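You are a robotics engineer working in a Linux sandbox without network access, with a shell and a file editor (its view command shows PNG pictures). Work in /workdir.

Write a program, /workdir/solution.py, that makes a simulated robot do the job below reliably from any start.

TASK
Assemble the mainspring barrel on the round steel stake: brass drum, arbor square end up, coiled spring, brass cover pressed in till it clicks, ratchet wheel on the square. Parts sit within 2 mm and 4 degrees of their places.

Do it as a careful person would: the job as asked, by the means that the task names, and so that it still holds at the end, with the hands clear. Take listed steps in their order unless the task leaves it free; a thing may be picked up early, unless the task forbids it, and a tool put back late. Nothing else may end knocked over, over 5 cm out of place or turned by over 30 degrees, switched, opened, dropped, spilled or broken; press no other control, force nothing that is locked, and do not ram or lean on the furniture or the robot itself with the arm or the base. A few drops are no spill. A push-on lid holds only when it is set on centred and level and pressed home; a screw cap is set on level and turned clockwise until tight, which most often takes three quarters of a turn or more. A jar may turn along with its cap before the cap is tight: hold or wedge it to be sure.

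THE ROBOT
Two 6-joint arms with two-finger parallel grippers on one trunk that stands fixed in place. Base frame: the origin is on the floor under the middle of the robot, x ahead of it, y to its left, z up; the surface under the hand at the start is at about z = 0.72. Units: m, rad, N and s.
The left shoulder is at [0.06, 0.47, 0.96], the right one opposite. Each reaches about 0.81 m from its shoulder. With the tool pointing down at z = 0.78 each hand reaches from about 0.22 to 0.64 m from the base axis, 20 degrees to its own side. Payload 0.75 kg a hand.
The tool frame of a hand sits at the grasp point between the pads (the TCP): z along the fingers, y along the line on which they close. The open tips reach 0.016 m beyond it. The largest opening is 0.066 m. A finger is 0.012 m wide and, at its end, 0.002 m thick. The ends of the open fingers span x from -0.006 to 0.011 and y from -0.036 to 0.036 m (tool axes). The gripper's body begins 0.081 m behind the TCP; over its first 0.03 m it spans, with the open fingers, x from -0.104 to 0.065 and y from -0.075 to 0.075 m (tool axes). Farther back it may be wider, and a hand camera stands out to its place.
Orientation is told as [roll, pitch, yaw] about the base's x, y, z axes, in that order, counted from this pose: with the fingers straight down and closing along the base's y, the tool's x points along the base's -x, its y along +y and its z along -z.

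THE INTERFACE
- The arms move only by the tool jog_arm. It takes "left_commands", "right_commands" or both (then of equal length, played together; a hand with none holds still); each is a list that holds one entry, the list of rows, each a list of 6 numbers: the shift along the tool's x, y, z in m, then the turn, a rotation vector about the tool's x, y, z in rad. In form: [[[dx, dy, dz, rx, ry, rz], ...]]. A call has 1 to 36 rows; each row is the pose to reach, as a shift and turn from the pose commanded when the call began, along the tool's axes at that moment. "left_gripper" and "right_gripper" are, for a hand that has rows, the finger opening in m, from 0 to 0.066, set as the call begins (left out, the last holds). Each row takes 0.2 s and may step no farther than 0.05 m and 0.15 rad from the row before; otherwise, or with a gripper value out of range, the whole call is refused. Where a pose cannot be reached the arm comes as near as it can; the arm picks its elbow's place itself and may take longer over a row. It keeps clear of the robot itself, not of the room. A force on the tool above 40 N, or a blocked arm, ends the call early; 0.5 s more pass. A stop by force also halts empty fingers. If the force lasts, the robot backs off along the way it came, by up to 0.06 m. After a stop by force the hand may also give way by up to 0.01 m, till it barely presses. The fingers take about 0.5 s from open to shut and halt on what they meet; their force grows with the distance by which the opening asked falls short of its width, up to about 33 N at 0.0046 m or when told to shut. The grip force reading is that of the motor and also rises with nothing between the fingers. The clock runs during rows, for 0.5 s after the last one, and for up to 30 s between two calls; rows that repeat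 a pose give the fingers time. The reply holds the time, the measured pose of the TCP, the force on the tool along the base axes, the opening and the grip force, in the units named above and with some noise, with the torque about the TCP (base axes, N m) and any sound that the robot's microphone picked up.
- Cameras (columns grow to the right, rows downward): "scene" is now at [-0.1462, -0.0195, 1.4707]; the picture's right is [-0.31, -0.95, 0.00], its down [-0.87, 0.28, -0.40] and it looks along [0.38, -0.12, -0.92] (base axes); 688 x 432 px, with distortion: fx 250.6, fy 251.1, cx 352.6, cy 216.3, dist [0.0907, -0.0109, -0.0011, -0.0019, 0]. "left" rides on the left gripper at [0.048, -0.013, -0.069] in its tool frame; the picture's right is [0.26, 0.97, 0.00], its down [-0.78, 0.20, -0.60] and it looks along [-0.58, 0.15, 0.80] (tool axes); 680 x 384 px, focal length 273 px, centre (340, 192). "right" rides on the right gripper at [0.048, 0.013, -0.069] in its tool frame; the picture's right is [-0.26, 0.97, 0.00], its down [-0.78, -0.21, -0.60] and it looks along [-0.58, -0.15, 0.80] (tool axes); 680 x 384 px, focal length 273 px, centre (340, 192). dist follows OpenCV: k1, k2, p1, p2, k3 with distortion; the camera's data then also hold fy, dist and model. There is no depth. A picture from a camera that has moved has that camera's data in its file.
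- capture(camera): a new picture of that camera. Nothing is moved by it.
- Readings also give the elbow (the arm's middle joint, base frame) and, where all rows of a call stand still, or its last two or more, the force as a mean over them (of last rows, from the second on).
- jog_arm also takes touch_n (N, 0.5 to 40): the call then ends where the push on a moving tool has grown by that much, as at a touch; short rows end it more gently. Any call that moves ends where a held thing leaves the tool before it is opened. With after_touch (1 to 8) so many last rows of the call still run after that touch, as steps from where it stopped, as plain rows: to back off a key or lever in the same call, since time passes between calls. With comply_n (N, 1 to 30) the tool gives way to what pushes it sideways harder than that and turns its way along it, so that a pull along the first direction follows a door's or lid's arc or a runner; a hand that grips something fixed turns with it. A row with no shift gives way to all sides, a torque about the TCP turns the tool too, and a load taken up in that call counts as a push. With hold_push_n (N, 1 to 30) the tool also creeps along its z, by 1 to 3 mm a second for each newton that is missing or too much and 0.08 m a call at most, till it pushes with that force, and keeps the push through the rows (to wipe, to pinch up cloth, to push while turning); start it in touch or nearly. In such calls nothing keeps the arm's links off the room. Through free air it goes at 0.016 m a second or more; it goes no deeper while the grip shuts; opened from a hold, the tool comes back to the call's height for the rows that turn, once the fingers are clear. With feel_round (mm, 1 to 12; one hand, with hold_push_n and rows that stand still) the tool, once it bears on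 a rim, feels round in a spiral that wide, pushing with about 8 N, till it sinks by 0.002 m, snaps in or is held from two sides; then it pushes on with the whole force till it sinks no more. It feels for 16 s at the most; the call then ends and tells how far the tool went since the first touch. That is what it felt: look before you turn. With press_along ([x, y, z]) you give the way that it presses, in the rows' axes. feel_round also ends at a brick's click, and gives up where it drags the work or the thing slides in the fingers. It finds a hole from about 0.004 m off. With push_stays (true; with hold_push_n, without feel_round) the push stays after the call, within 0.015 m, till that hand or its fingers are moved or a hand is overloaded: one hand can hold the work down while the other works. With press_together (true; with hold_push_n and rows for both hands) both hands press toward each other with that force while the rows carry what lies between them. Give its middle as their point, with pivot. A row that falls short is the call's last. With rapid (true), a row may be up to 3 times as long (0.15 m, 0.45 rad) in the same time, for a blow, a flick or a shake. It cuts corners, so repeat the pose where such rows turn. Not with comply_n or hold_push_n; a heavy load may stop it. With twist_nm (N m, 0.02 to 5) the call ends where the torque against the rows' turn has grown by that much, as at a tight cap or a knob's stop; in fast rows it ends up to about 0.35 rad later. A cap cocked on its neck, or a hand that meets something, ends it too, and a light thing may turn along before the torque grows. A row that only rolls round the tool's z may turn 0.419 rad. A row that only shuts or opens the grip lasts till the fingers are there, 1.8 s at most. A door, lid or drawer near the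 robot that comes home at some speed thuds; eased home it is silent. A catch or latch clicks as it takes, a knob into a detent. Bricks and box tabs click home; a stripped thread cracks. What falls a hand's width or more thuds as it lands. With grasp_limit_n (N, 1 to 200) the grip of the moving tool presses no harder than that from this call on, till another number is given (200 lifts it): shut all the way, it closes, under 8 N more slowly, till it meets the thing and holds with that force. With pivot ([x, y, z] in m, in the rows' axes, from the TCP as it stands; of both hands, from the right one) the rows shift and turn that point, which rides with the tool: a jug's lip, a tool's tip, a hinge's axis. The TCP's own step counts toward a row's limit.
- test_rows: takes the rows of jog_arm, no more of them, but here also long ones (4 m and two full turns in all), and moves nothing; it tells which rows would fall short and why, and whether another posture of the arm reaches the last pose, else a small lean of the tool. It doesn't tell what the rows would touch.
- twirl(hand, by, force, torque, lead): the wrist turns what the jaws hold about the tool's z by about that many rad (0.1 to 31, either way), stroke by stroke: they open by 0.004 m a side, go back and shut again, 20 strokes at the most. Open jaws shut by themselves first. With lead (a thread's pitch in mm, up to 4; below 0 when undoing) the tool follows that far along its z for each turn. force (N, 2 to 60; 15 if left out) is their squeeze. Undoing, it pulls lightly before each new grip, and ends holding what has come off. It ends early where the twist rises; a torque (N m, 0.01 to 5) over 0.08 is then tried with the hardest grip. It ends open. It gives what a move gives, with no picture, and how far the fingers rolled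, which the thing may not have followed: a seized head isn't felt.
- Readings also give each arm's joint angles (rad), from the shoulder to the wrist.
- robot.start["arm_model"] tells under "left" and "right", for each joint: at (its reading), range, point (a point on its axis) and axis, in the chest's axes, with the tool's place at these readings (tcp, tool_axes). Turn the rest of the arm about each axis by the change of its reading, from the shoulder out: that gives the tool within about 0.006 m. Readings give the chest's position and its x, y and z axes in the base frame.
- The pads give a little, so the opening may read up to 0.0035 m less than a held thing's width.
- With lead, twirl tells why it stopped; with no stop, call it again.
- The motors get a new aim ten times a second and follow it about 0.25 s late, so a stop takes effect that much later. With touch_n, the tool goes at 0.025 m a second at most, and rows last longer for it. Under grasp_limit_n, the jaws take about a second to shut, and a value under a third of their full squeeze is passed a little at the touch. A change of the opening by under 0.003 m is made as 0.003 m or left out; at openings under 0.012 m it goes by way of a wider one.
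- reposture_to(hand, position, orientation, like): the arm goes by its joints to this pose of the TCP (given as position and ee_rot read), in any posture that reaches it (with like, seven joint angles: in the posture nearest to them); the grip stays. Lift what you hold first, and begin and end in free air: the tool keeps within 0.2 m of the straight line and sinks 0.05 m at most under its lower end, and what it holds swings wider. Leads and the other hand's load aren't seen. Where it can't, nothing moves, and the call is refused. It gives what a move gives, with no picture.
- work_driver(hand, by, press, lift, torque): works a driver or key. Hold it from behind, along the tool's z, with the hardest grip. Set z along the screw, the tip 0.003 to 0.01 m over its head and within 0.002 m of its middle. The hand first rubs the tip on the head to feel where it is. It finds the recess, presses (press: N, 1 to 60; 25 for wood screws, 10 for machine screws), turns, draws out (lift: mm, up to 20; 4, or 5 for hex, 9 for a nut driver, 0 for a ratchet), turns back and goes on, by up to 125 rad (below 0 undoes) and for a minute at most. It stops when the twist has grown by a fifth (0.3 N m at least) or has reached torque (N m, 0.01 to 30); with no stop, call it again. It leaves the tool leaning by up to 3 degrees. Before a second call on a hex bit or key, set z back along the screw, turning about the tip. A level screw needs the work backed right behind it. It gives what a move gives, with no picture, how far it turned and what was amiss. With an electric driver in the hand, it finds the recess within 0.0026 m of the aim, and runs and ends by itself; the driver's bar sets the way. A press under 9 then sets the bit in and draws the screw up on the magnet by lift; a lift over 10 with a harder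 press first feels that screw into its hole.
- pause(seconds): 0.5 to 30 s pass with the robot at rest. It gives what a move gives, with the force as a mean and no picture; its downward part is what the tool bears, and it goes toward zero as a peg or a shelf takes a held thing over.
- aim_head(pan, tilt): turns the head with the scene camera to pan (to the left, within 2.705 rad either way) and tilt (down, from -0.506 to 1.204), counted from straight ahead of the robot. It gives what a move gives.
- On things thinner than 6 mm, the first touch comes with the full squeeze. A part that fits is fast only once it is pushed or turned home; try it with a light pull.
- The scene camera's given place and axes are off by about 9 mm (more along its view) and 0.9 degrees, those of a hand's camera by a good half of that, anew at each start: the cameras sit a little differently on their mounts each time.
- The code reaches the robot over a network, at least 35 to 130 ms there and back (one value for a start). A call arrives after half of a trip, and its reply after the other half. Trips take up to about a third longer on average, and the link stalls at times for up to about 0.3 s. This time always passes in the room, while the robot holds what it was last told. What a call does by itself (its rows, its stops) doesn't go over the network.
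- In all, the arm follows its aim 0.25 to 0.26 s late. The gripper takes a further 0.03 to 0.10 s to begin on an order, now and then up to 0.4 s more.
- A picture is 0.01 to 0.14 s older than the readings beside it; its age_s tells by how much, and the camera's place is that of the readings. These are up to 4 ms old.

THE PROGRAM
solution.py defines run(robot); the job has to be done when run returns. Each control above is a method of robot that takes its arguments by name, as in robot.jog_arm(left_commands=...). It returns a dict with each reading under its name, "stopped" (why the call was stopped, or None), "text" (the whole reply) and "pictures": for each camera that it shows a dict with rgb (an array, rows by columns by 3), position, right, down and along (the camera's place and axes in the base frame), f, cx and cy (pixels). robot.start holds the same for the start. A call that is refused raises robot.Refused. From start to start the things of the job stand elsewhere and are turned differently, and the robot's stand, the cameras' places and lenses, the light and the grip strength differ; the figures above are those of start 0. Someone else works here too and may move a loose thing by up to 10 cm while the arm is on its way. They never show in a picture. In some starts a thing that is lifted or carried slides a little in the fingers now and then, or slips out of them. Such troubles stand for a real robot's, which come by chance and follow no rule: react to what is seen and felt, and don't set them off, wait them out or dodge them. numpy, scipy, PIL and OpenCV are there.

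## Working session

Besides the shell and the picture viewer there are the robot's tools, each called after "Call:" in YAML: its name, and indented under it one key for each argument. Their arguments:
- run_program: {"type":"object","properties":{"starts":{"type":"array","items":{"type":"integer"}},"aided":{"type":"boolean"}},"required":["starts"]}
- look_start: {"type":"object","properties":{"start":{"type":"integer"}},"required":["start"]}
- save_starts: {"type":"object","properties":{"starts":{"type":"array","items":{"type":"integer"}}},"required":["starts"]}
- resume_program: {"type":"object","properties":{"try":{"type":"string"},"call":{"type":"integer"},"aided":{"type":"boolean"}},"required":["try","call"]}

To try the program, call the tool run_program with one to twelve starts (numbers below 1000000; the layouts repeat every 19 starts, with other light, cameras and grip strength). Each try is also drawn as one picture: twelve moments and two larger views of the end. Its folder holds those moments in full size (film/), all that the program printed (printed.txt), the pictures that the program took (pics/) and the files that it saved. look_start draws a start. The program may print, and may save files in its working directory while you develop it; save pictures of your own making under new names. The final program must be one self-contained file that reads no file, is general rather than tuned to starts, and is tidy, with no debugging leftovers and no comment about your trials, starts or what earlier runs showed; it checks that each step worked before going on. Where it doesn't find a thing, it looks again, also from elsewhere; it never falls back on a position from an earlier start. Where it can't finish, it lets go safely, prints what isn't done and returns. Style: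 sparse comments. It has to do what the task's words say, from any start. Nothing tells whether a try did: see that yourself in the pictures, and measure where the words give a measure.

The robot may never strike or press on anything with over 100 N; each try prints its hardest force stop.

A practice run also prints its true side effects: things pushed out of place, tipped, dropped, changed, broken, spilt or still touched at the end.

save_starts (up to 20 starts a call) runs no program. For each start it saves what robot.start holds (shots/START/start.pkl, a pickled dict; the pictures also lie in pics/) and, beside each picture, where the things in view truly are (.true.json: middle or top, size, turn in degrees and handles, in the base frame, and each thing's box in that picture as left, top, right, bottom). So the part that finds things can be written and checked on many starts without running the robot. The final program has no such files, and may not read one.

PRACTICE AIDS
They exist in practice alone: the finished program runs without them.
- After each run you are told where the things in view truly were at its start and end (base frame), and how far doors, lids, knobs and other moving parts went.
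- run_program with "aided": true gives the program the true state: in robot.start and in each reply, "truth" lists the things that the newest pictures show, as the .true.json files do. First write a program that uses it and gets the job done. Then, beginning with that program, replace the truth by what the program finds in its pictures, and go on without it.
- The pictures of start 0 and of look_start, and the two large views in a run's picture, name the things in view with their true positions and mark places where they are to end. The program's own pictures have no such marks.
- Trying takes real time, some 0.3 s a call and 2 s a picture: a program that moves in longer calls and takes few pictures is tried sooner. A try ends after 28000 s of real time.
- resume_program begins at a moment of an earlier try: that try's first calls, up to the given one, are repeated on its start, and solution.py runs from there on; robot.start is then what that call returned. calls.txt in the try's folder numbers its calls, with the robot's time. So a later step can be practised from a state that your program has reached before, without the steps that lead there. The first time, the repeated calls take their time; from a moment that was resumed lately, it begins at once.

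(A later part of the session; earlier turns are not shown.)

View /workdir/tmp/a.png

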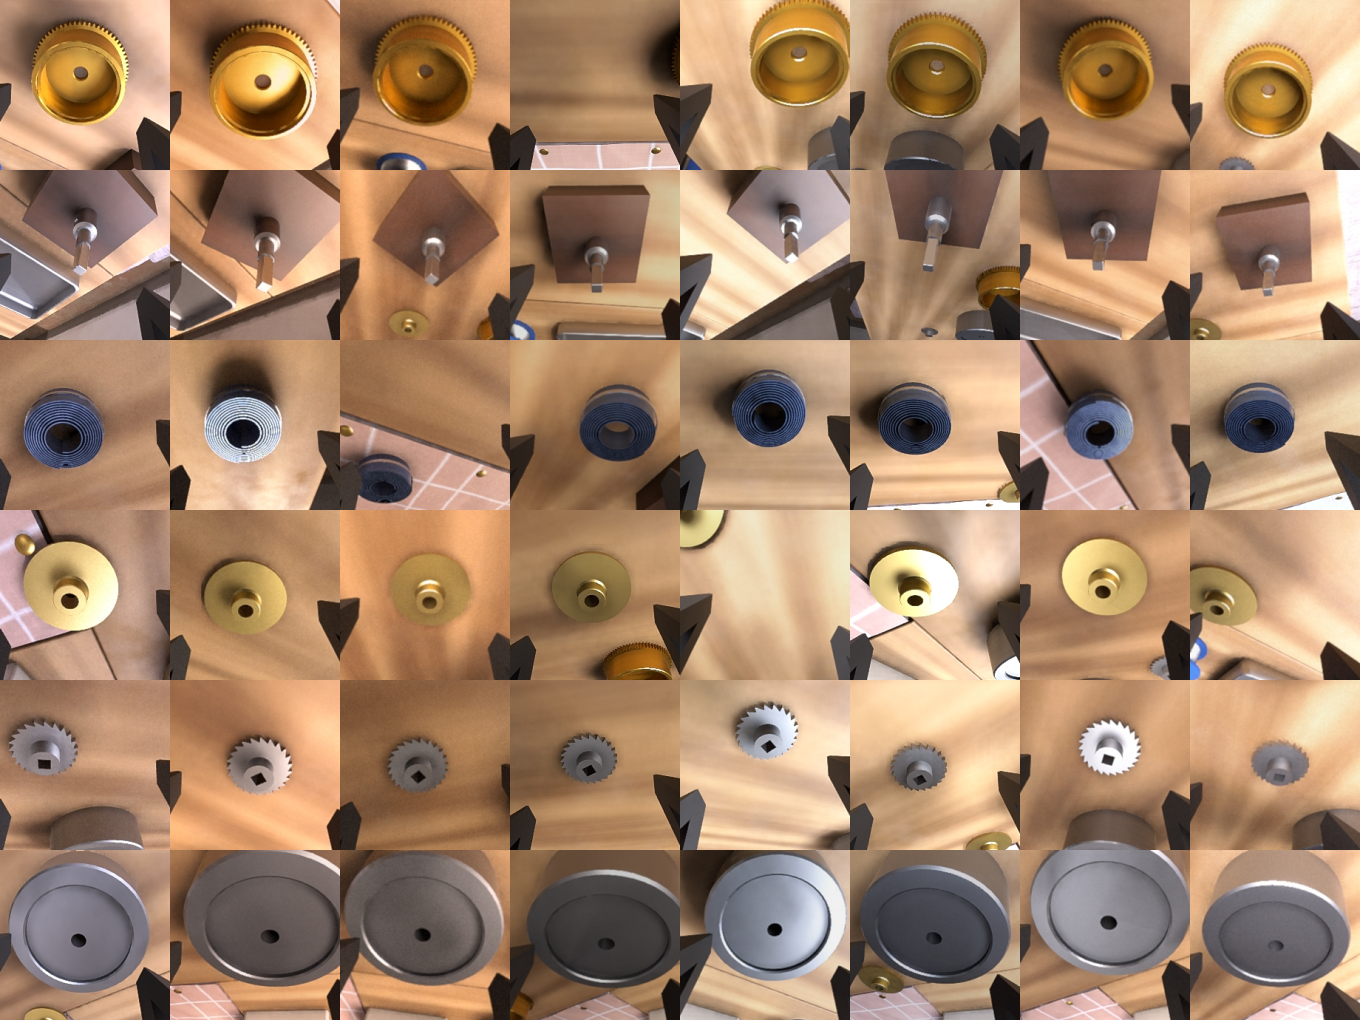

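View /workdir/tmp/b.png

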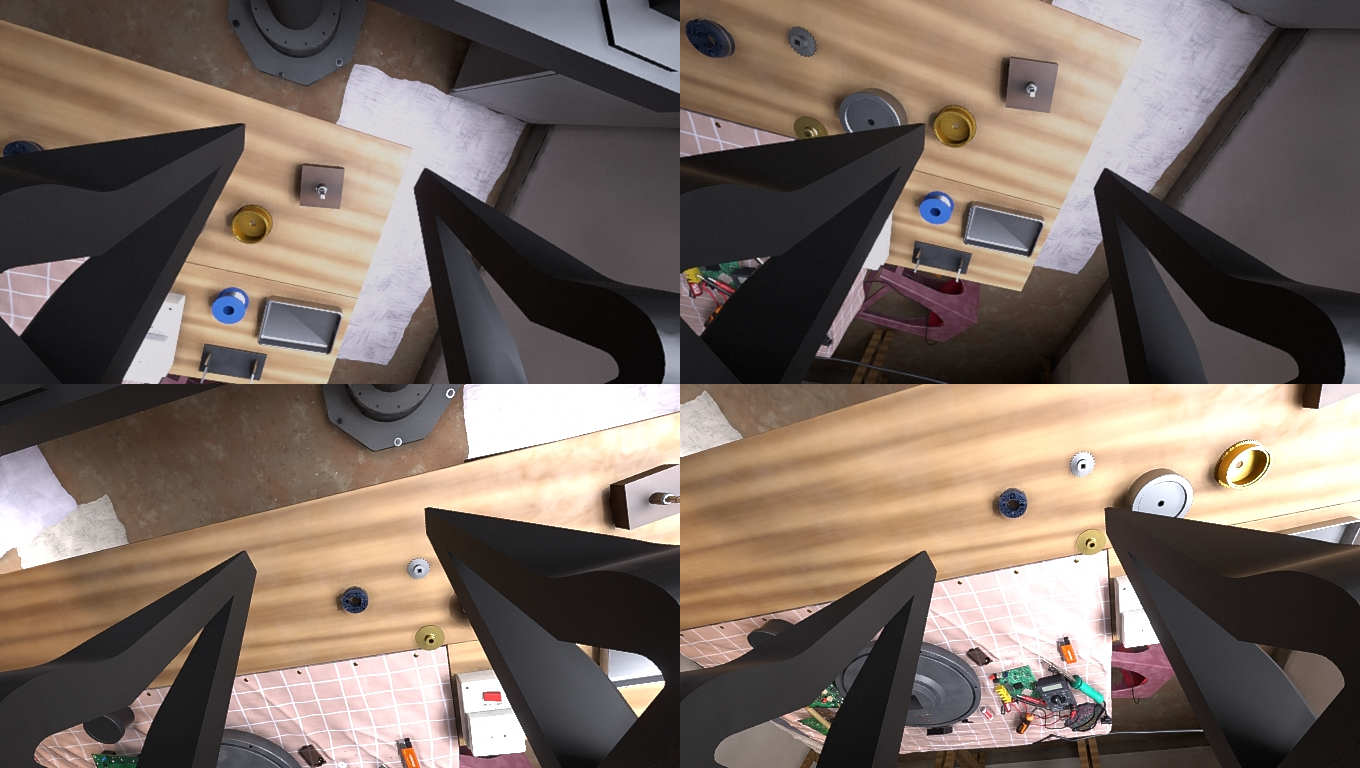

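```bash
cd /workdir; ls -la; cat layouts.txt; cat build.py
```

```text
total 116
drwxr-xr-x  9 agent agent  4096 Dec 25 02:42 .
drwxr-xr-x 22 root  root   4096 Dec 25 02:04 ..
drwxr-xr-x  2 agent agent  4096 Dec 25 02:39 __pycache__
-rw-r--r--  1 agent agent   326 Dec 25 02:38 build.py
-rw-r--r--  1 agent agent   528 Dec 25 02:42 data.py
-rw-r--r--  1 agent agent   746 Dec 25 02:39 dev.py
-rw-r--r--  1 agent agent  3277 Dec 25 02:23 explib.py
-rw-r--r--  1 agent agent 19275 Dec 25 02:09 layouts.txt
-rw-r--r--  1 agent agent  7490 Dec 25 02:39 lib.py
-rw-r--r--  1 agent agent  2710 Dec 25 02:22 m2.py
-rw-r--r--  1 agent agent  5783 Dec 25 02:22 meas.py
-rw-r--r--  1 agent agent   781 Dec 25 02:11 mont.py
drwxr-xr-x  2 agent agent  4096 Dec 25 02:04 pics
-rw-r--r--  1 agent agent  1140 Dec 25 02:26 plot.py
drwxr-xr-x 21 agent agent  4096 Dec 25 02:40 runs
drwxr-xr-x 21 agent agent  4096 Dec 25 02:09 shots
-rw-r--r--  1 agent agent  1995 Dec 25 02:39 solution.py
drwxr-xr-x  2 agent agent  4096 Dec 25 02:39 src
drwxr-xr-x  3 agent agent  4096 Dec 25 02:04 start0
drwxr-xr-x  2 agent agent  4096 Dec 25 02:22 tmp
-rw-r--r--  1 agent agent  2284 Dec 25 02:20 v0.py
-rw-r--r--  1 agent agent   597 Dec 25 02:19 zoom.py
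== 0 [0.3716, 0.1918, 1.0313] [0.3351, -0.1153, 0.9982] [-0.311, 1.161] [-0.0, -0.0001, 0.9599] [-0.1462 -0.0195  1.4707] (432, 688, 3) (384, 680, 3) 272.6 272.6 None
    toothed barrel drum [0.315, 0.176, 0.731] [0.06, 0.06, 0.023] 76.0 [0.72, 0.743]
    barrel arbor [0.405, 0.2, 0.758] [0.014, 0.014, 0.057] -85.0 [0.73, 0.787]
    coiled mainspring [0.44, 0.11, 0.727] [0.042, 0.042, 0.015] 66.0 [0.72, 0.735]
    ratchet wheel [0.32, -0.096, 0.726] [0.033, 0.033, 0.011] 10.0 [0.72, 0.731]
    barrel cover [0.33, -0.326, 0.725] [0.047, 0.047, 0.011] 128.0 [0.72, 0.731]
    arbor block [0.405, 0.2, 0.731] [0.06, 0.06, 0.022] -85.0 [0.72, 0.742]
    round steel stake [0.42, 0.0, 0.735] [0.08, 0.08, 0.03] -90.0 [0.72, 0.75]
    solder reel [0.545, 0.105, 0.732] [0.052, 0.052, 0.024] 90.0 [0.72, 0.744]
    socket switch [0.578, -0.016, 0.751] None None None
    steel parts tray [0.56, 0.225, 0.729] [0.13, 0.09, 0.018] 92.0 [0.72, 0.738]
    soldering iron rest [0.67, 0.13, 0.736] [0.11, 0.06, 0.032] 90.0 [0.72, 0.752]
    lighter button [0.687, -0.162, 0.725] None None None
== 1 [0.4191, 0.2198, 0.9696] [0.3223, -0.1457, 1.0192] [0.232, 0.836] [-0.0, 0.0001, 0.96] [-0.1177  0.021   1.4906] (432, 688, 3) (384, 680, 3) 272.6 272.6 None
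    toothed barrel drum [0.397, 0.131, 0.731] [0.06, 0.06, 0.023] 168.0 [0.72, 0.743]
    barrel arbor [0.456, 0.241, 0.758] [0.014, 0.014, 0.057] -87.0 [0.73, 0.787]
    coiled mainspring [0.334, -0.146, 0.727] [0.042, 0.042, 0.015] -38.0 [0.72, 0.735]
    ratchet wheel [0.33, -0.043, 0.726] [0.033, 0.033, 0.011] -90.0 [0.72, 0.731]
    barrel cover [0.494, -0.094, 0.725] [0.047, 0.047, 0.011] 62.0 [0.72, 0.731]
    arbor block [0.456, 0.241, 0.731] [0.06, 0.06, 0.022] -87.0 [0.72, 0.742]
    steel parts tray [0.56, 0.225, 0.729] [0.13, 0.09, 0.018] 92.0 [0.72, 0.738]
    solder reel [0.545, 0.105, 0.732] [0.052, 0.052, 0.024] 90.0 [0.72, 0.744]
    round steel stake [0.42, 0.0, 0.735] [0.08, 0.08, 0.03] -90.0 [0.72, 0.75]
    socket switch [0.578, -0.016, 0.751] None None None
    soldering iron rest [0.67, 0.13, 0.736] [0.11, 0.06, 0.032] 90.0 [0.72, 0.752]
== 2 [0.4622, 0.3619, 0.9915] [0.4548, -0.7143, 0.9335] [0.023, 0.89] [-0.0, 0.0001, 0.96] [-0.1229  0.0018  1.4909] (432, 688, 3) (384, 680, 3) 272.6 272.6 None
    toothed barrel drum [0.417, 0.325, 0.731] [0.06, 0.06, 0.023] 115.0 [0.72, 0.743]
    barrel arbor [0.598, 0.337, 0.758] [0.014, 0.014, 0.057] -66.0 [0.73, 0.787]
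    coiled mainspring [0.432, -0.082, 0.727] [0.042, 0.042, 0.015] 81.0 [0.72, 0.735]
    ratchet wheel [0.451, 0.053, 0.726] [0.033, 0.033, 0.011] 59.0 [0.72, 0.731]
    barrel cover [0.526, -0.146, 0.725] [0.047, 0.047, 0.011] 64.0 [0.72, 0.731]
    arbor block [0.598, 0.337, 0.731] [0.06, 0.06, 0.022] -66.0 [0.72, 0.742]
    tub lid [0.688, -0.625, 0.756] [0.078, 0.078, 0.01] 90.0 [0.751, 0.761]
    black screw tub [0.688, -0.625, 0.739] [0.07, 0.07, 0.037] 90.0 [0.72, 0.757]
    steel parts tray [0.71, 0.325, 0.729] [0.13, 0.09, 0.018] 92.0 [0.72, 0.738]
    solder reel [0.695, 0.205, 0.732] [0.052, 0.052, 0.024] 90.0 [0.72, 0.744]
    round steel stake [0.57, 0.1, 0.735] [0.08, 0.08, 0.03] -90.0 [0.72, 0.75]
== 3 [0.3729, 0.1892, 1.0047] [0.3867, -0.1584, 0.9604] [0.138, 1.126] [0.0, -0.0, 0.96] [-0.1409  0.0092  1.473 ] (432, 688, 3) (384, 680, 3) 272.6 272.6 None
    toothed barrel drum [0.292, 0.165, 0.731] [0.06, 0.06, 0.023] 74.0 [0.72, 0.743]
    barrel arbor [0.341, 0.284, 0.758] [0.014, 0.014, 0.057] -65.0 [0.73, 0.787]
    coiled mainspring [0.337, -0.02, 0.727] [0.042, 0.042, 0.015] 67.0 [0.72, 0.735]
    ratchet wheel [0.455, -0.07, 0.726] [0.033, 0.033, 0.011] 89.0 [0.72, 0.731]
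    barrel cover [0.461, -0.194, 0.725] [0.047, 0.047, 0.011] 161.0 [0.72, 0.731]
    round steel stake [0.42, 0.1, 0.735] [0.08, 0.08, 0.03] -90.0 [0.72, 0.75]
    arbor block [0.341, 0.284, 0.731] [0.06, 0.06, 0.022] -65.0 [0.72, 0.742]
    solder reel [0.545, 0.205, 0.732] [0.052, 0.052, 0.024] 90.0 [0.72, 0.744]
    socket switch [0.578, 0.084, 0.751] None None None
    steel parts tray [0.56, 0.325, 0.729] [0.13, 0.09, 0.018] 92.0 [0.72, 0.738]
    lighter button [0.687, -0.062, 0.725] None None None
    movement cover [0.706, -0.257, 0.722] [0.059, 0.038, 0.004] 19.0 [0.72, 0.724]
    soldering iron rest [0.67, 0.23, 0.736] [0.11, 0.06, 0.032] 90.0 [0.72, 0.752]
    orange lighter [0.723, -0.064, 0.725] [0.078, 0.023, 0.011] -174.0 [0.72, 0.731]
    large plain gear [0.739, -0.202, 0.721] [0.018, 0.017, 0.003] 90.0 [0.72, 0.723]
== 4 [0.3324, 0.1218, 1.0535] [0.3307, -0.1263, 1.0163] [-0.272, 1.115] [-0.0, -0.0001, 0.96] [-0.1419 -0.0182  1.4736] (432, 688, 3) (384, 680, 3) 272.6 272.6 None
    toothed barrel drum [0.484, 0.101, 0.731] [0.06, 0.06, 0.023] -149.0 [0.72, 0.743]
    barrel arbor [0.389, 0.21, 0.758] [0.014, 0.014, 0.057] -125.0 [0.73, 0.787]
    coiled mainspring [0.522, -0.296, 0.727] [0.042, 0.042, 0.015] 107.0 [0.72, 0.735]
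    ratchet wheel [0.435, -0.112, 0.726] [0.033, 0.033, 0.011] -153.0 [0.72, 0.731]
    barrel cover [0.375, 0.092, 0.725] [0.047, 0.047, 0.011] 21.0 [0.72, 0.731]
    round steel stake [0.47, 0.0, 0.735] [0.08, 0.08, 0.03] -90.0 [0.72, 0.75]
    arbor block [0.389, 0.21, 0.731] [0.06, 0.06, 0.022] -125.0 [0.72, 0.742]
    socket switch [0.628, -0.016, 0.751] None None None
    solder reel [0.595, 0.105, 0.732] [0.052, 0.052, 0.024] 90.0 [0.72, 0.744]
    steel parts tray [0.61, 0.225, 0.729] [0.13, 0.09, 0.018] 92.0 [0.72, 0.738]
== 5 [0.3443, 0.2376, 1.0558] [0.286, -0.0467, 1.0229] [0.436, 0.963] [0.0001, -0.0002, 0.9599] [-0.1352  0.0334  1.4848] (432, 688, 3) (384, 680, 3) 272.6 272.6 None
    toothed barrel drum [0.572, 0.211, 0.731] [0.06, 0.06, 0.023] -91.0 [0.72, 0.743]
    barrel arbor [0.474, 0.266, 0.758] [0.014, 0.014, 0.057] -71.0 [0.73, 0.787]
    coiled mainspring [0.371, 0.166, 0.727] [0.042, 0.042, 0.015] 38.0 [0.72, 0.735]
    ratchet wheel [0.505, -0.018, 0.726] [0.033, 0.033, 0.011] -178.0 [0.72, 0.731]
    barrel cover [0.412, -0.05, 0.725] [0.047, 0.047, 0.011] -31.0 [0.72, 0.731]
    arbor block [0.474, 0.266, 0.731] [0.06, 0.06, 0.022] -71.0 [0.72, 0.742]
    round steel stake [0.52, 0.1, 0.735] [0.08, 0.08, 0.03] -90.0 [0.72, 0.75]
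    solder reel [0.645, 0.205, 0.732] [0.052, 0.052, 0.024] 90.0 [0.72, 0.744]
== 6 [0.2707, 0.1041, 1.0669] [0.366, -0.2025, 1.0181] [-0.236, 0.972] [-0.0002, 0.0002, 0.96] [-0.1306 -0.0185  1.4842] (432, 688, 3) (384, 680, 3) 272.6 272.6 None
    toothed barrel drum [0.532, -0.175, 0.731] [0.06, 0.06, 0.023] -22.0 [0.72, 0.743]
    barrel arbor [0.52, 0.19, 0.758] [0.014, 0.014, 0.057] -85.0 [0.73, 0.787]
    coiled mainspring [0.437, 0.216, 0.727] [0.042, 0.042, 0.015] -9.0 [0.72, 0.735]
    ratchet wheel [0.413, -0.259, 0.726] [0.033, 0.033, 0.011] -69.0 [0.72, 0.731]
    barrel cover [0.429, -0.117, 0.725] [0.047, 0.047, 0.011] -88.0 [0.72, 0.731]
    round steel stake [0.52, 0.0, 0.735] [0.08, 0.08, 0.03] -90.0 [0.72, 0.75]
    arbor block [0.52, 0.19, 0.731] [0.06, 0.06, 0.022] -85.0 [0.72, 0.742]
    socket switch [0.678, -0.015, 0.751] None None None
== 7 [0.4205, 0.4188, 1.0008] [0.2891, -0.0266, 1.0476] [0.056, 1.089] [0.0001, 0.0, 0.96] [-0.1373  0.0039  1.4756] (432, 688, 3) (384, 680, 3) 272.6 272.6 None
    toothed barrel drum [0.319, 0.261, 0.731] [0.06, 0.06, 0.023] -142.0 [0.72, 0.743]
    barrel arbor [0.256, 0.385, 0.758] [0.014, 0.014, 0.057] -90.0 [0.73, 0.787]
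    coiled mainspring [0.29, -0.115, 0.727] [0.042, 0.042, 0.015] -94.0 [0.72, 0.735]
    ratchet wheel [0.265, -0.03, 0.726] [0.033, 0.033, 0.011] -122.0 [0.72, 0.731]
    barrel cover [0.279, 0.064, 0.725] [0.047, 0.047, 0.011] 12.0 [0.72, 0.731]
    steel parts tray [0.51, 0.375, 0.729] [0.13, 0.09, 0.018] 92.0 [0.72, 0.738]
    arbor block [0.256, 0.385, 0.731] [0.06, 0.06, 0.022] -90.0 [0.72, 0.742]
    solder reel [0.495, 0.255, 0.732] [0.052, 0.052, 0.024] 90.0 [0.72, 0.744]
    round steel stake [0.37, 0.15, 0.735] [0.08, 0.08, 0.03] -90.0 [0.72, 0.75]
    soldering iron rest [0.62, 0.28, 0.736] [0.11, 0.06, 0.032] 90.0 [0.72, 0.752]
    socket switch [0.528, 0.134, 0.751] None None None
== 8 [0.3817, 0.1704, 0.9647] [0.3951, -0.1371, 0.9648] [-0.18, 1.143] [0.0, -0.0, 0.9601] [-0.1427 -0.0117  1.4718] (432, 688, 3) (384, 680, 3) 272.6 272.6 None
    toothed barrel drum [0.405, -0.102, 0.731] [0.06, 0.06, 0.023] -18.0 [0.72, 0.743]
    barrel arbor [0.332, 0.2, 0.758] [0.014, 0.014, 0.057] -58.0 [0.73, 0.787]
    coiled mainspring [0.426, 0.142, 0.727] [0.042, 0.042, 0.015] 158.0 [0.72, 0.735]
    ratchet wheel [0.403, -0.264, 0.726] [0.033, 0.033, 0.011] -107.0 [0.72, 0.731]
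    barrel cover [0.301, 0.016, 0.725] [0.047, 0.047, 0.011] 7.0 [0.72, 0.731]
    arbor block [0.332, 0.2, 0.731] [0.06, 0.06, 0.022] -58.0 [0.72, 0.742]
    round steel stake [0.42, 0.0, 0.735] [0.08, 0.08, 0.03] -90.0 [0.72, 0.75]
    solder reel [0.545, 0.105, 0.732] [0.052, 0.052, 0.024] 90.0 [0.72, 0.744]
    steel parts tray [0.56, 0.225, 0.729] [0.13, 0.09, 0.018] 92.0 [0.72, 0.738]
    socket switch [0.578, -0.016, 0.751] None None None
    lighter button [0.687, -0.162, 0.725] None None None
    soldering iron rest [0.67, 0.13, 0.736] [0.11, 0.06, 0.032] 90.0 [0.72, 0.752]
    orange lighter [0.723, -0.164, 0.725] [0.078, 0.023, 0.011] -174.0 [0.72, 0.731]
    movement cover [0.706, -0.357, 0.722] [0.059, 0.038, 0.004] 19.0 [0.72, 0.724]
== 9 [0.4152, 0.3777, 1.0545] [0.3512, -0.0408, 0.9946] [0.461, 0.965] [-0.0001, -0.0, 0.96] [-0.1362  0.0352  1.4847] (432, 688, 3) (384, 680, 3) 272.6 272.6 None
    toothed barrel drum [0.388, 0.16, 0.731] [0.06, 0.06, 0.023] 172.0 [0.72, 0.743]
    barrel arbor [0.408, 0.286, 0.758] [0.014, 0.014, 0.057] -106.0 [0.73, 0.787]
    coiled mainspring [0.307, 0.25, 0.727] [0.042, 0.042, 0.015] -140.0 [0.72, 0.735]
    ratchet wheel [0.463, 0.139, 0.726] [0.033, 0.033, 0.011] -51.0 [0.72, 0.731]
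    barrel cover [0.399, -0.122, 0.725] [0.047, 0.047, 0.011] -32.0 [0.72, 0.731]
    round steel stake [0.42, 0.05, 0.735] [0.08, 0.08, 0.03] -90.0 [0.72, 0.75]
    arbor block [0.408, 0.286, 0.731] [0.06, 0.06, 0.022] -106.0 [0.72, 0.742]
    socket switch [0.578, 0.034, 0.751] None None None
    steel parts tray [0.56, 0.275, 0.729] [0.13, 0.09, 0.018] 92.0 [0.72, 0.738]
    solder reel [0.545, 0.155, 0.732] [0.052, 0.052, 0.024] 90.0 [0.72, 0.744]
    lighter button [0.687, -0.112, 0.725] None None None
== 10 [0.2779, 0.0813, 1.0608] [0.3191, -0.154, 1.0283] [0.012, 0.646] [-0.0001, 0.0001, 0.9601] [-1.0990e-01  1.2000e-03  1.5131e+00] (432, 688, 3) (384, 680, 3) 272.6 272.6 None
    toothed barrel drum [0.499, 0.107, 0.731] [0.06, 0.06, 0.023] 75.0 [0.72, 0.743]
    barrel arbor [0.412, 0.192, 0.758] [0.014, 0.014, 0.057] -80.0 [0.73, 0.787]
    coiled mainspring [0.48, -0.199, 0.727] [0.042, 0.042, 0.015] 126.0 [0.72, 0.735]
    ratchet wheel [0.452, -0.096, 0.726] [0.033, 0.033, 0.011] -6.0 [0.72, 0.731]
    barrel cover [0.573, -0.094, 0.725] [0.047, 0.047, 0.011] 116.0 [0.72, 0.731]
    arbor block [0.412, 0.192, 0.731] [0.06, 0.06, 0.022] -80.0 [0.72, 0.742]
    round steel stake [0.52, 0.0, 0.735] [0.08, 0.08, 0.03] -90.0 [0.72, 0.75]
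== 11 [0.3873, 0.1565, 0.9724] [0.3342, -0.1165, 0.9792] [0.075, 0.956] [0.0, 0.0, 0.9601] [-0.1276  0.0061  1.4854] (432, 688, 3) (384, 680, 3) 272.6 272.6 None
    toothed barrel drum [0.412, -0.155, 0.731] [0.06, 0.06, 0.023] -86.0 [0.72, 0.743]
    barrel arbor [0.439, 0.205, 0.758] [0.014, 0.014, 0.057] -63.0 [0.73, 0.787]
    coiled mainspring [0.533, -0.224, 0.727] [0.042, 0.042, 0.015] -110.0 [0.72, 0.735]
    ratchet wheel [0.427, 0.081, 0.726] [0.033, 0.033, 0.011] -169.0 [0.72, 0.731]
    barrel cover [0.333, 0.057, 0.725] [0.047, 0.047, 0.011] 35.0 [0.72, 0.731]
    arbor block [0.439, 0.205, 0.731] [0.06, 0.06, 0.022] -63.0 [0.72, 0.742]
    round steel stake [0.47, 0.0, 0.735] [0.08, 0.08, 0.03] -90.0 [0.72, 0.75]
    solder reel [0.595, 0.105, 0.732] [0.052, 0.052, 0.024] 90.0 [0.72, 0.744]
    steel parts tray [0.61, 0.225, 0.729] [0.13, 0.09, 0.018] 92.0 [0.72, 0.738]
    socket switch [0.628, -0.016, 0.751] None None None
    soldering iron rest [0.72, 0.13, 0.736] [0.11, 0.06, 0.032] 90.0 [0.72, 0.752]
== 12 [0.3876, 0.1572, 0.977] [0.3385, -0.1033, 0.9924] [0.15, 1.169] [-0.0, 0.0001, 0.9599] [-0.1445  0.0094  1.4702] (432, 688, 3) (384, 680, 3) 272.6 272.6 None
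    toothed barrel drum [0.354, 0.185, 0.731] [0.06, 0.06, 0.023] 99.0 [0.72, 0.743]
    barrel arbor [0.459, 0.233, 0.758] [0.014, 0.014, 0.057] -112.0 [0.73, 0.787]
    coiled mainspring [0.34, -0.21, 0.727] [0.042, 0.042, 0.015] -140.0 [0.72, 0.735]
    ratchet wheel [0.377, -0.052, 0.726] [0.033, 0.033, 0.011] -147.0 [0.72, 0.731]
    barrel cover [0.523, -0.121, 0.725] [0.047, 0.047, 0.011] -101.0 [0.72, 0.731]
    arbor block [0.459, 0.233, 0.731] [0.06, 0.06, 0.022] -112.0 [0.72, 0.742]
    round steel stake [0.47, 0.05, 0.735] [0.08, 0.08, 0.03] -90.0 [0.72, 0.75]
    solder reel [0.595, 0.155, 0.732] [0.052, 0.052, 0.024] 90.0 [0.72, 0.744]
    socket switch [0.628, 0.034, 0.751] None None None
    steel parts tray [0.61, 0.275, 0.729] [0.13, 0.09, 0.018] 92.0 [0.72, 0.738]
    soldering iron rest [0.72, 0.18, 0.736] [0.11, 0.06, 0.032] 90.0 [0.72, 0.752]
== 13 [0.3752, 0.1848, 1.0199] [0.2774, -0.0828, 1.0624] [-0.094, 1.047] [0.0, -0.0001, 0.96] [-0.1344 -0.0069  1.4785] (432, 688, 3) (384, 680, 3) 272.6 272.6 None
    toothed barrel drum [0.315, 0.05, 0.731] [0.06, 0.06, 0.023] -21.0 [0.72, 0.743]
    barrel arbor [0.351, 0.237, 0.758] [0.014, 0.014, 0.057] -69.0 [0.73, 0.787]
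    coiled mainspring [0.427, 0.146, 0.727] [0.042, 0.042, 0.015] 159.0 [0.72, 0.735]
    ratchet wheel [0.362, -0.138, 0.726] [0.033, 0.033, 0.011] -29.0 [0.72, 0.731]
    barrel cover [0.467, -0.107, 0.725] [0.047, 0.047, 0.011] -50.0 [0.72, 0.731]
    arbor block [0.351, 0.237, 0.731] [0.06, 0.06, 0.022] -69.0 [0.72, 0.742]
    round steel stake [0.42, 0.05, 0.735] [0.08, 0.08, 0.03] -90.0 [0.72, 0.75]
    solder reel [0.545, 0.155, 0.732] [0.052, 0.052, 0.024] 90.0 [0.72, 0.744]
    steel parts tray [0.56, 0.275, 0.729] [0.13, 0.09, 0.018] 92.0 [0.72, 0.738]
    socket switch [0.578, 0.035, 0.751] None None None
    soldering iron rest [0.67, 0.18, 0.736] [0.11, 0.06, 0.032] 90.0 [0.72, 0.752]
== 14 [0.4045, 0.2834, 1.0513] [0.336, -0.1126, 1.0142] [0.086, 1.04] [-0.0, -0.0, 0.9599] [-0.1337  0.0062  1.4791] (432, 688, 3) (384, 680, 3) 272.6 272.6 None
    toothed barrel drum [0.422, 0.16, 0.731] [0.06, 0.06, 0.023] -137.0 [0.72, 0.743]
    barrel arbor [0.46, 0.276, 0.758] [0.014, 0.014, 0.057] -86.0 [0.73, 0.787]
    coiled mainspring [0.525, 0.171, 0.727] [0.042, 0.042, 0.015] 34.0 [0.72, 0.735]
    ratchet wheel [0.48, -0.036, 0.726] [0.033, 0.033, 0.011] 87.0 [0.72, 0.731]
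    barrel cover [0.421, -0.181, 0.725] [0.047, 0.047, 0.011] -55.0 [0.72, 0.731]
    arbor block [0.46, 0.276, 0.731] [0.06, 0.06, 0.022] -86.0 [0.72, 0.742]
    round steel stake [0.52, 0.05, 0.735] [0.08, 0.08, 0.03] -90.0 [0.72, 0.75]
    steel parts tray [0.66, 0.275, 0.729] [0.13, 0.09, 0.018] 92.0 [0.72, 0.738]
    solder reel [0.645, 0.155, 0.732] [0.052, 0.052, 0.024] 90.0 [0.72, 0.744]
== 15 [0.4244, 0.3588, 1.0079] [0.3532, -0.0202, 0.9912] [-0.04, 0.929] [0.0001, -0.0, 0.96] [-0.1255 -0.0033  1.4877] (432, 688, 3) (384, 680, 3) 272.6 272.6 None
    toothed barrel drum [0.366, 0.196, 0.731] [0.06, 0.06, 0.023] -54.0 [0.72, 0.743]
    barrel arbor [0.415, 0.303, 0.758] [0.014, 0.014, 0.057] -100.0 [0.73, 0.787]
    coiled mainspring [0.403, -0.098, 0.727] [0.042, 0.042, 0.015] 24.0 [0.72, 0.735]
    ratchet wheel [0.39, 0.111, 0.726] [0.033, 0.033, 0.011] -80.0 [0.72, 0.731]
    barrel cover [0.497, 0.188, 0.725] [0.047, 0.047, 0.011] 116.0 [0.72, 0.731]
    arbor block [0.415, 0.303, 0.731] [0.06, 0.06, 0.022] -100.0 [0.72, 0.742]
    round steel stake [0.47, 0.05, 0.735] [0.08, 0.08, 0.03] -90.0 [0.72, 0.75]
    steel parts tray [0.61, 0.275, 0.729] [0.13, 0.09, 0.018] 92.0 [0.72, 0.738]
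    socket switch [0.628, 0.034, 0.751] None None None
    solder reel [0.595, 0.155, 0.732] [0.052, 0.052, 0.024] 90.0 [0.72, 0.744]
    soldering iron rest [0.72, 0.18, 0.736] [0.11, 0.06, 0.032] 90.0 [0.72, 0.752]
== 16 [0.4653, 0.347, 0.992] [0.3506, -0.0439, 0.9645] [0.332, 0.857] [-0.0001, -0.0, 0.9601] [-0.1255  0.028   1.4937] (432, 688, 3) (384, 680, 3) 272.6 272.6 None
    toothed barrel drum [0.447, 0.207, 0.731] [0.06, 0.06, 0.023] -78.0 [0.72, 0.743]
    barrel arbor [0.345, 0.265, 0.758] [0.014, 0.014, 0.057] -108.0 [0.73, 0.787]
    coiled mainspring [0.283, 0.043, 0.727] [0.042, 0.042, 0.015] 12.0 [0.72, 0.735]
    ratchet wheel [0.384, -0.061, 0.726] [0.033, 0.033, 0.011] -52.0 [0.72, 0.731]
    barrel cover [0.329, 0.142, 0.725] [0.047, 0.047, 0.011] 80.0 [0.72, 0.731]
    round steel stake [0.42, 0.1, 0.735] [0.08, 0.08, 0.03] -90.0 [0.72, 0.75]
    steel parts tray [0.56, 0.325, 0.729] [0.13, 0.09, 0.018] 92.0 [0.72, 0.738]
    arbor block [0.345, 0.265, 0.731] [0.06, 0.06, 0.022] -108.0 [0.72, 0.742]
    solder reel [0.545, 0.205, 0.732] [0.052, 0.052, 0.024] 90.0 [0.72, 0.744]
    socket switch [0.578, 0.084, 0.751] None None None
    soldering iron rest [0.67, 0.23, 0.736] [0.11, 0.06, 0.032] 90.0 [0.72, 0.752]
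    lighter button [0.687, -0.062, 0.725] None None None
    orange lighter [0.723, -0.064, 0.725] [0.078, 0.023, 0.011] -174.0 [0.72, 0.731]
== 17 [0.3525, 0.2248, 1.0345] [0.3483, -0.0609, 0.9928] [-0.099, 1.112] [0.0001, -0.0001, 0.96] [-0.1395 -0.0068  1.4739] (432, 688, 3) (384, 680, 3) 272.6 272.6 None
    toothed barrel drum [0.423, 0.205, 0.731] [0.06, 0.06, 0.023] 18.0 [0.72, 0.743]
    barrel arbor [0.408, 0.296, 0.758] [0.014, 0.014, 0.057] -89.0 [0.73, 0.787]
    coiled mainspring [0.412, -0.024, 0.727] [0.042, 0.042, 0.015] 17.0 [0.72, 0.735]
    ratchet wheel [0.543, -0.096, 0.726] [0.033, 0.033, 0.011] 55.0 [0.72, 0.731]
    barrel cover [0.303, 0.149, 0.725] [0.047, 0.047, 0.011] 29.0 [0.72, 0.731]
    arbor block [0.408, 0.296, 0.731] [0.06, 0.06, 0.022] -89.0 [0.72, 0.742]
    round steel stake [0.47, 0.1, 0.735] [0.08, 0.08, 0.03] -90.0 [0.72, 0.75]
    solder reel [0.595, 0.205, 0.732] [0.052, 0.052, 0.024] 90.0 [0.72, 0.744]
    socket switch [0.628, 0.084, 0.751] None None None
    steel parts tray [0.61, 0.325, 0.729] [0.13, 0.09, 0.018] 92.0 [0.72, 0.738]
== 18 [0.372, 0.1918, 0.9869] [0.3968, -0.1299, 0.9739] [0.337, 0.89] [-0.0, 0.0001, 0.9601] [-0.1276  0.0278  1.4908] (432, 688, 3) (384, 680, 3) 272.6 272.6 None
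    toothed barrel drum [0.407, 0.121, 0.731] [0.06, 0.06, 0.023] 157.0 [0.72, 0.743]
    barrel arbor [0.401, 0.258, 0.758] [0.014, 0.014, 0.057] -110.0 [0.73, 0.787]
    coiled mainspring [0.531, -0.096, 0.727] [0.042, 0.042, 0.015] 10.0 [0.72, 0.735]
    ratchet wheel [0.536, 0.194, 0.726] [0.033, 0.033, 0.011] 108.0 [0.72, 0.731]
    barrel cover [0.428, -0.092, 0.725] [0.047, 0.047, 0.011] -124.0 [0.72, 0.731]
    arbor block [0.401, 0.258, 0.731] [0.06, 0.06, 0.022] -110.0 [0.72, 0.742]
    round steel stake [0.52, 0.1, 0.735] [0.08, 0.08, 0.03] -90.0 [0.72, 0.75]
    solder reel [0.645, 0.205, 0.732] [0.052, 0.052, 0.024] 90.0 [0.72, 0.744]
    socket switch [0.678, 0.084, 0.751] None None None
    steel parts tray [0.66, 0.325, 0.729] [0.13, 0.09, 0.018] 92.0 [0.72, 0.738]
import glob,sys
def source(skip=()):
    return '\n\n\n'.join(open(f).read().strip('\n') for f in sorted(glob.glob('/workdir/src/*.py')) if not any(s in f for s in skip))+'\n'
if __name__=='__main__':
    open('/workdir/lib.py','w').write(source())
    if 'final' in sys.argv: open('/workdir/solution.py','w').write(source())
```

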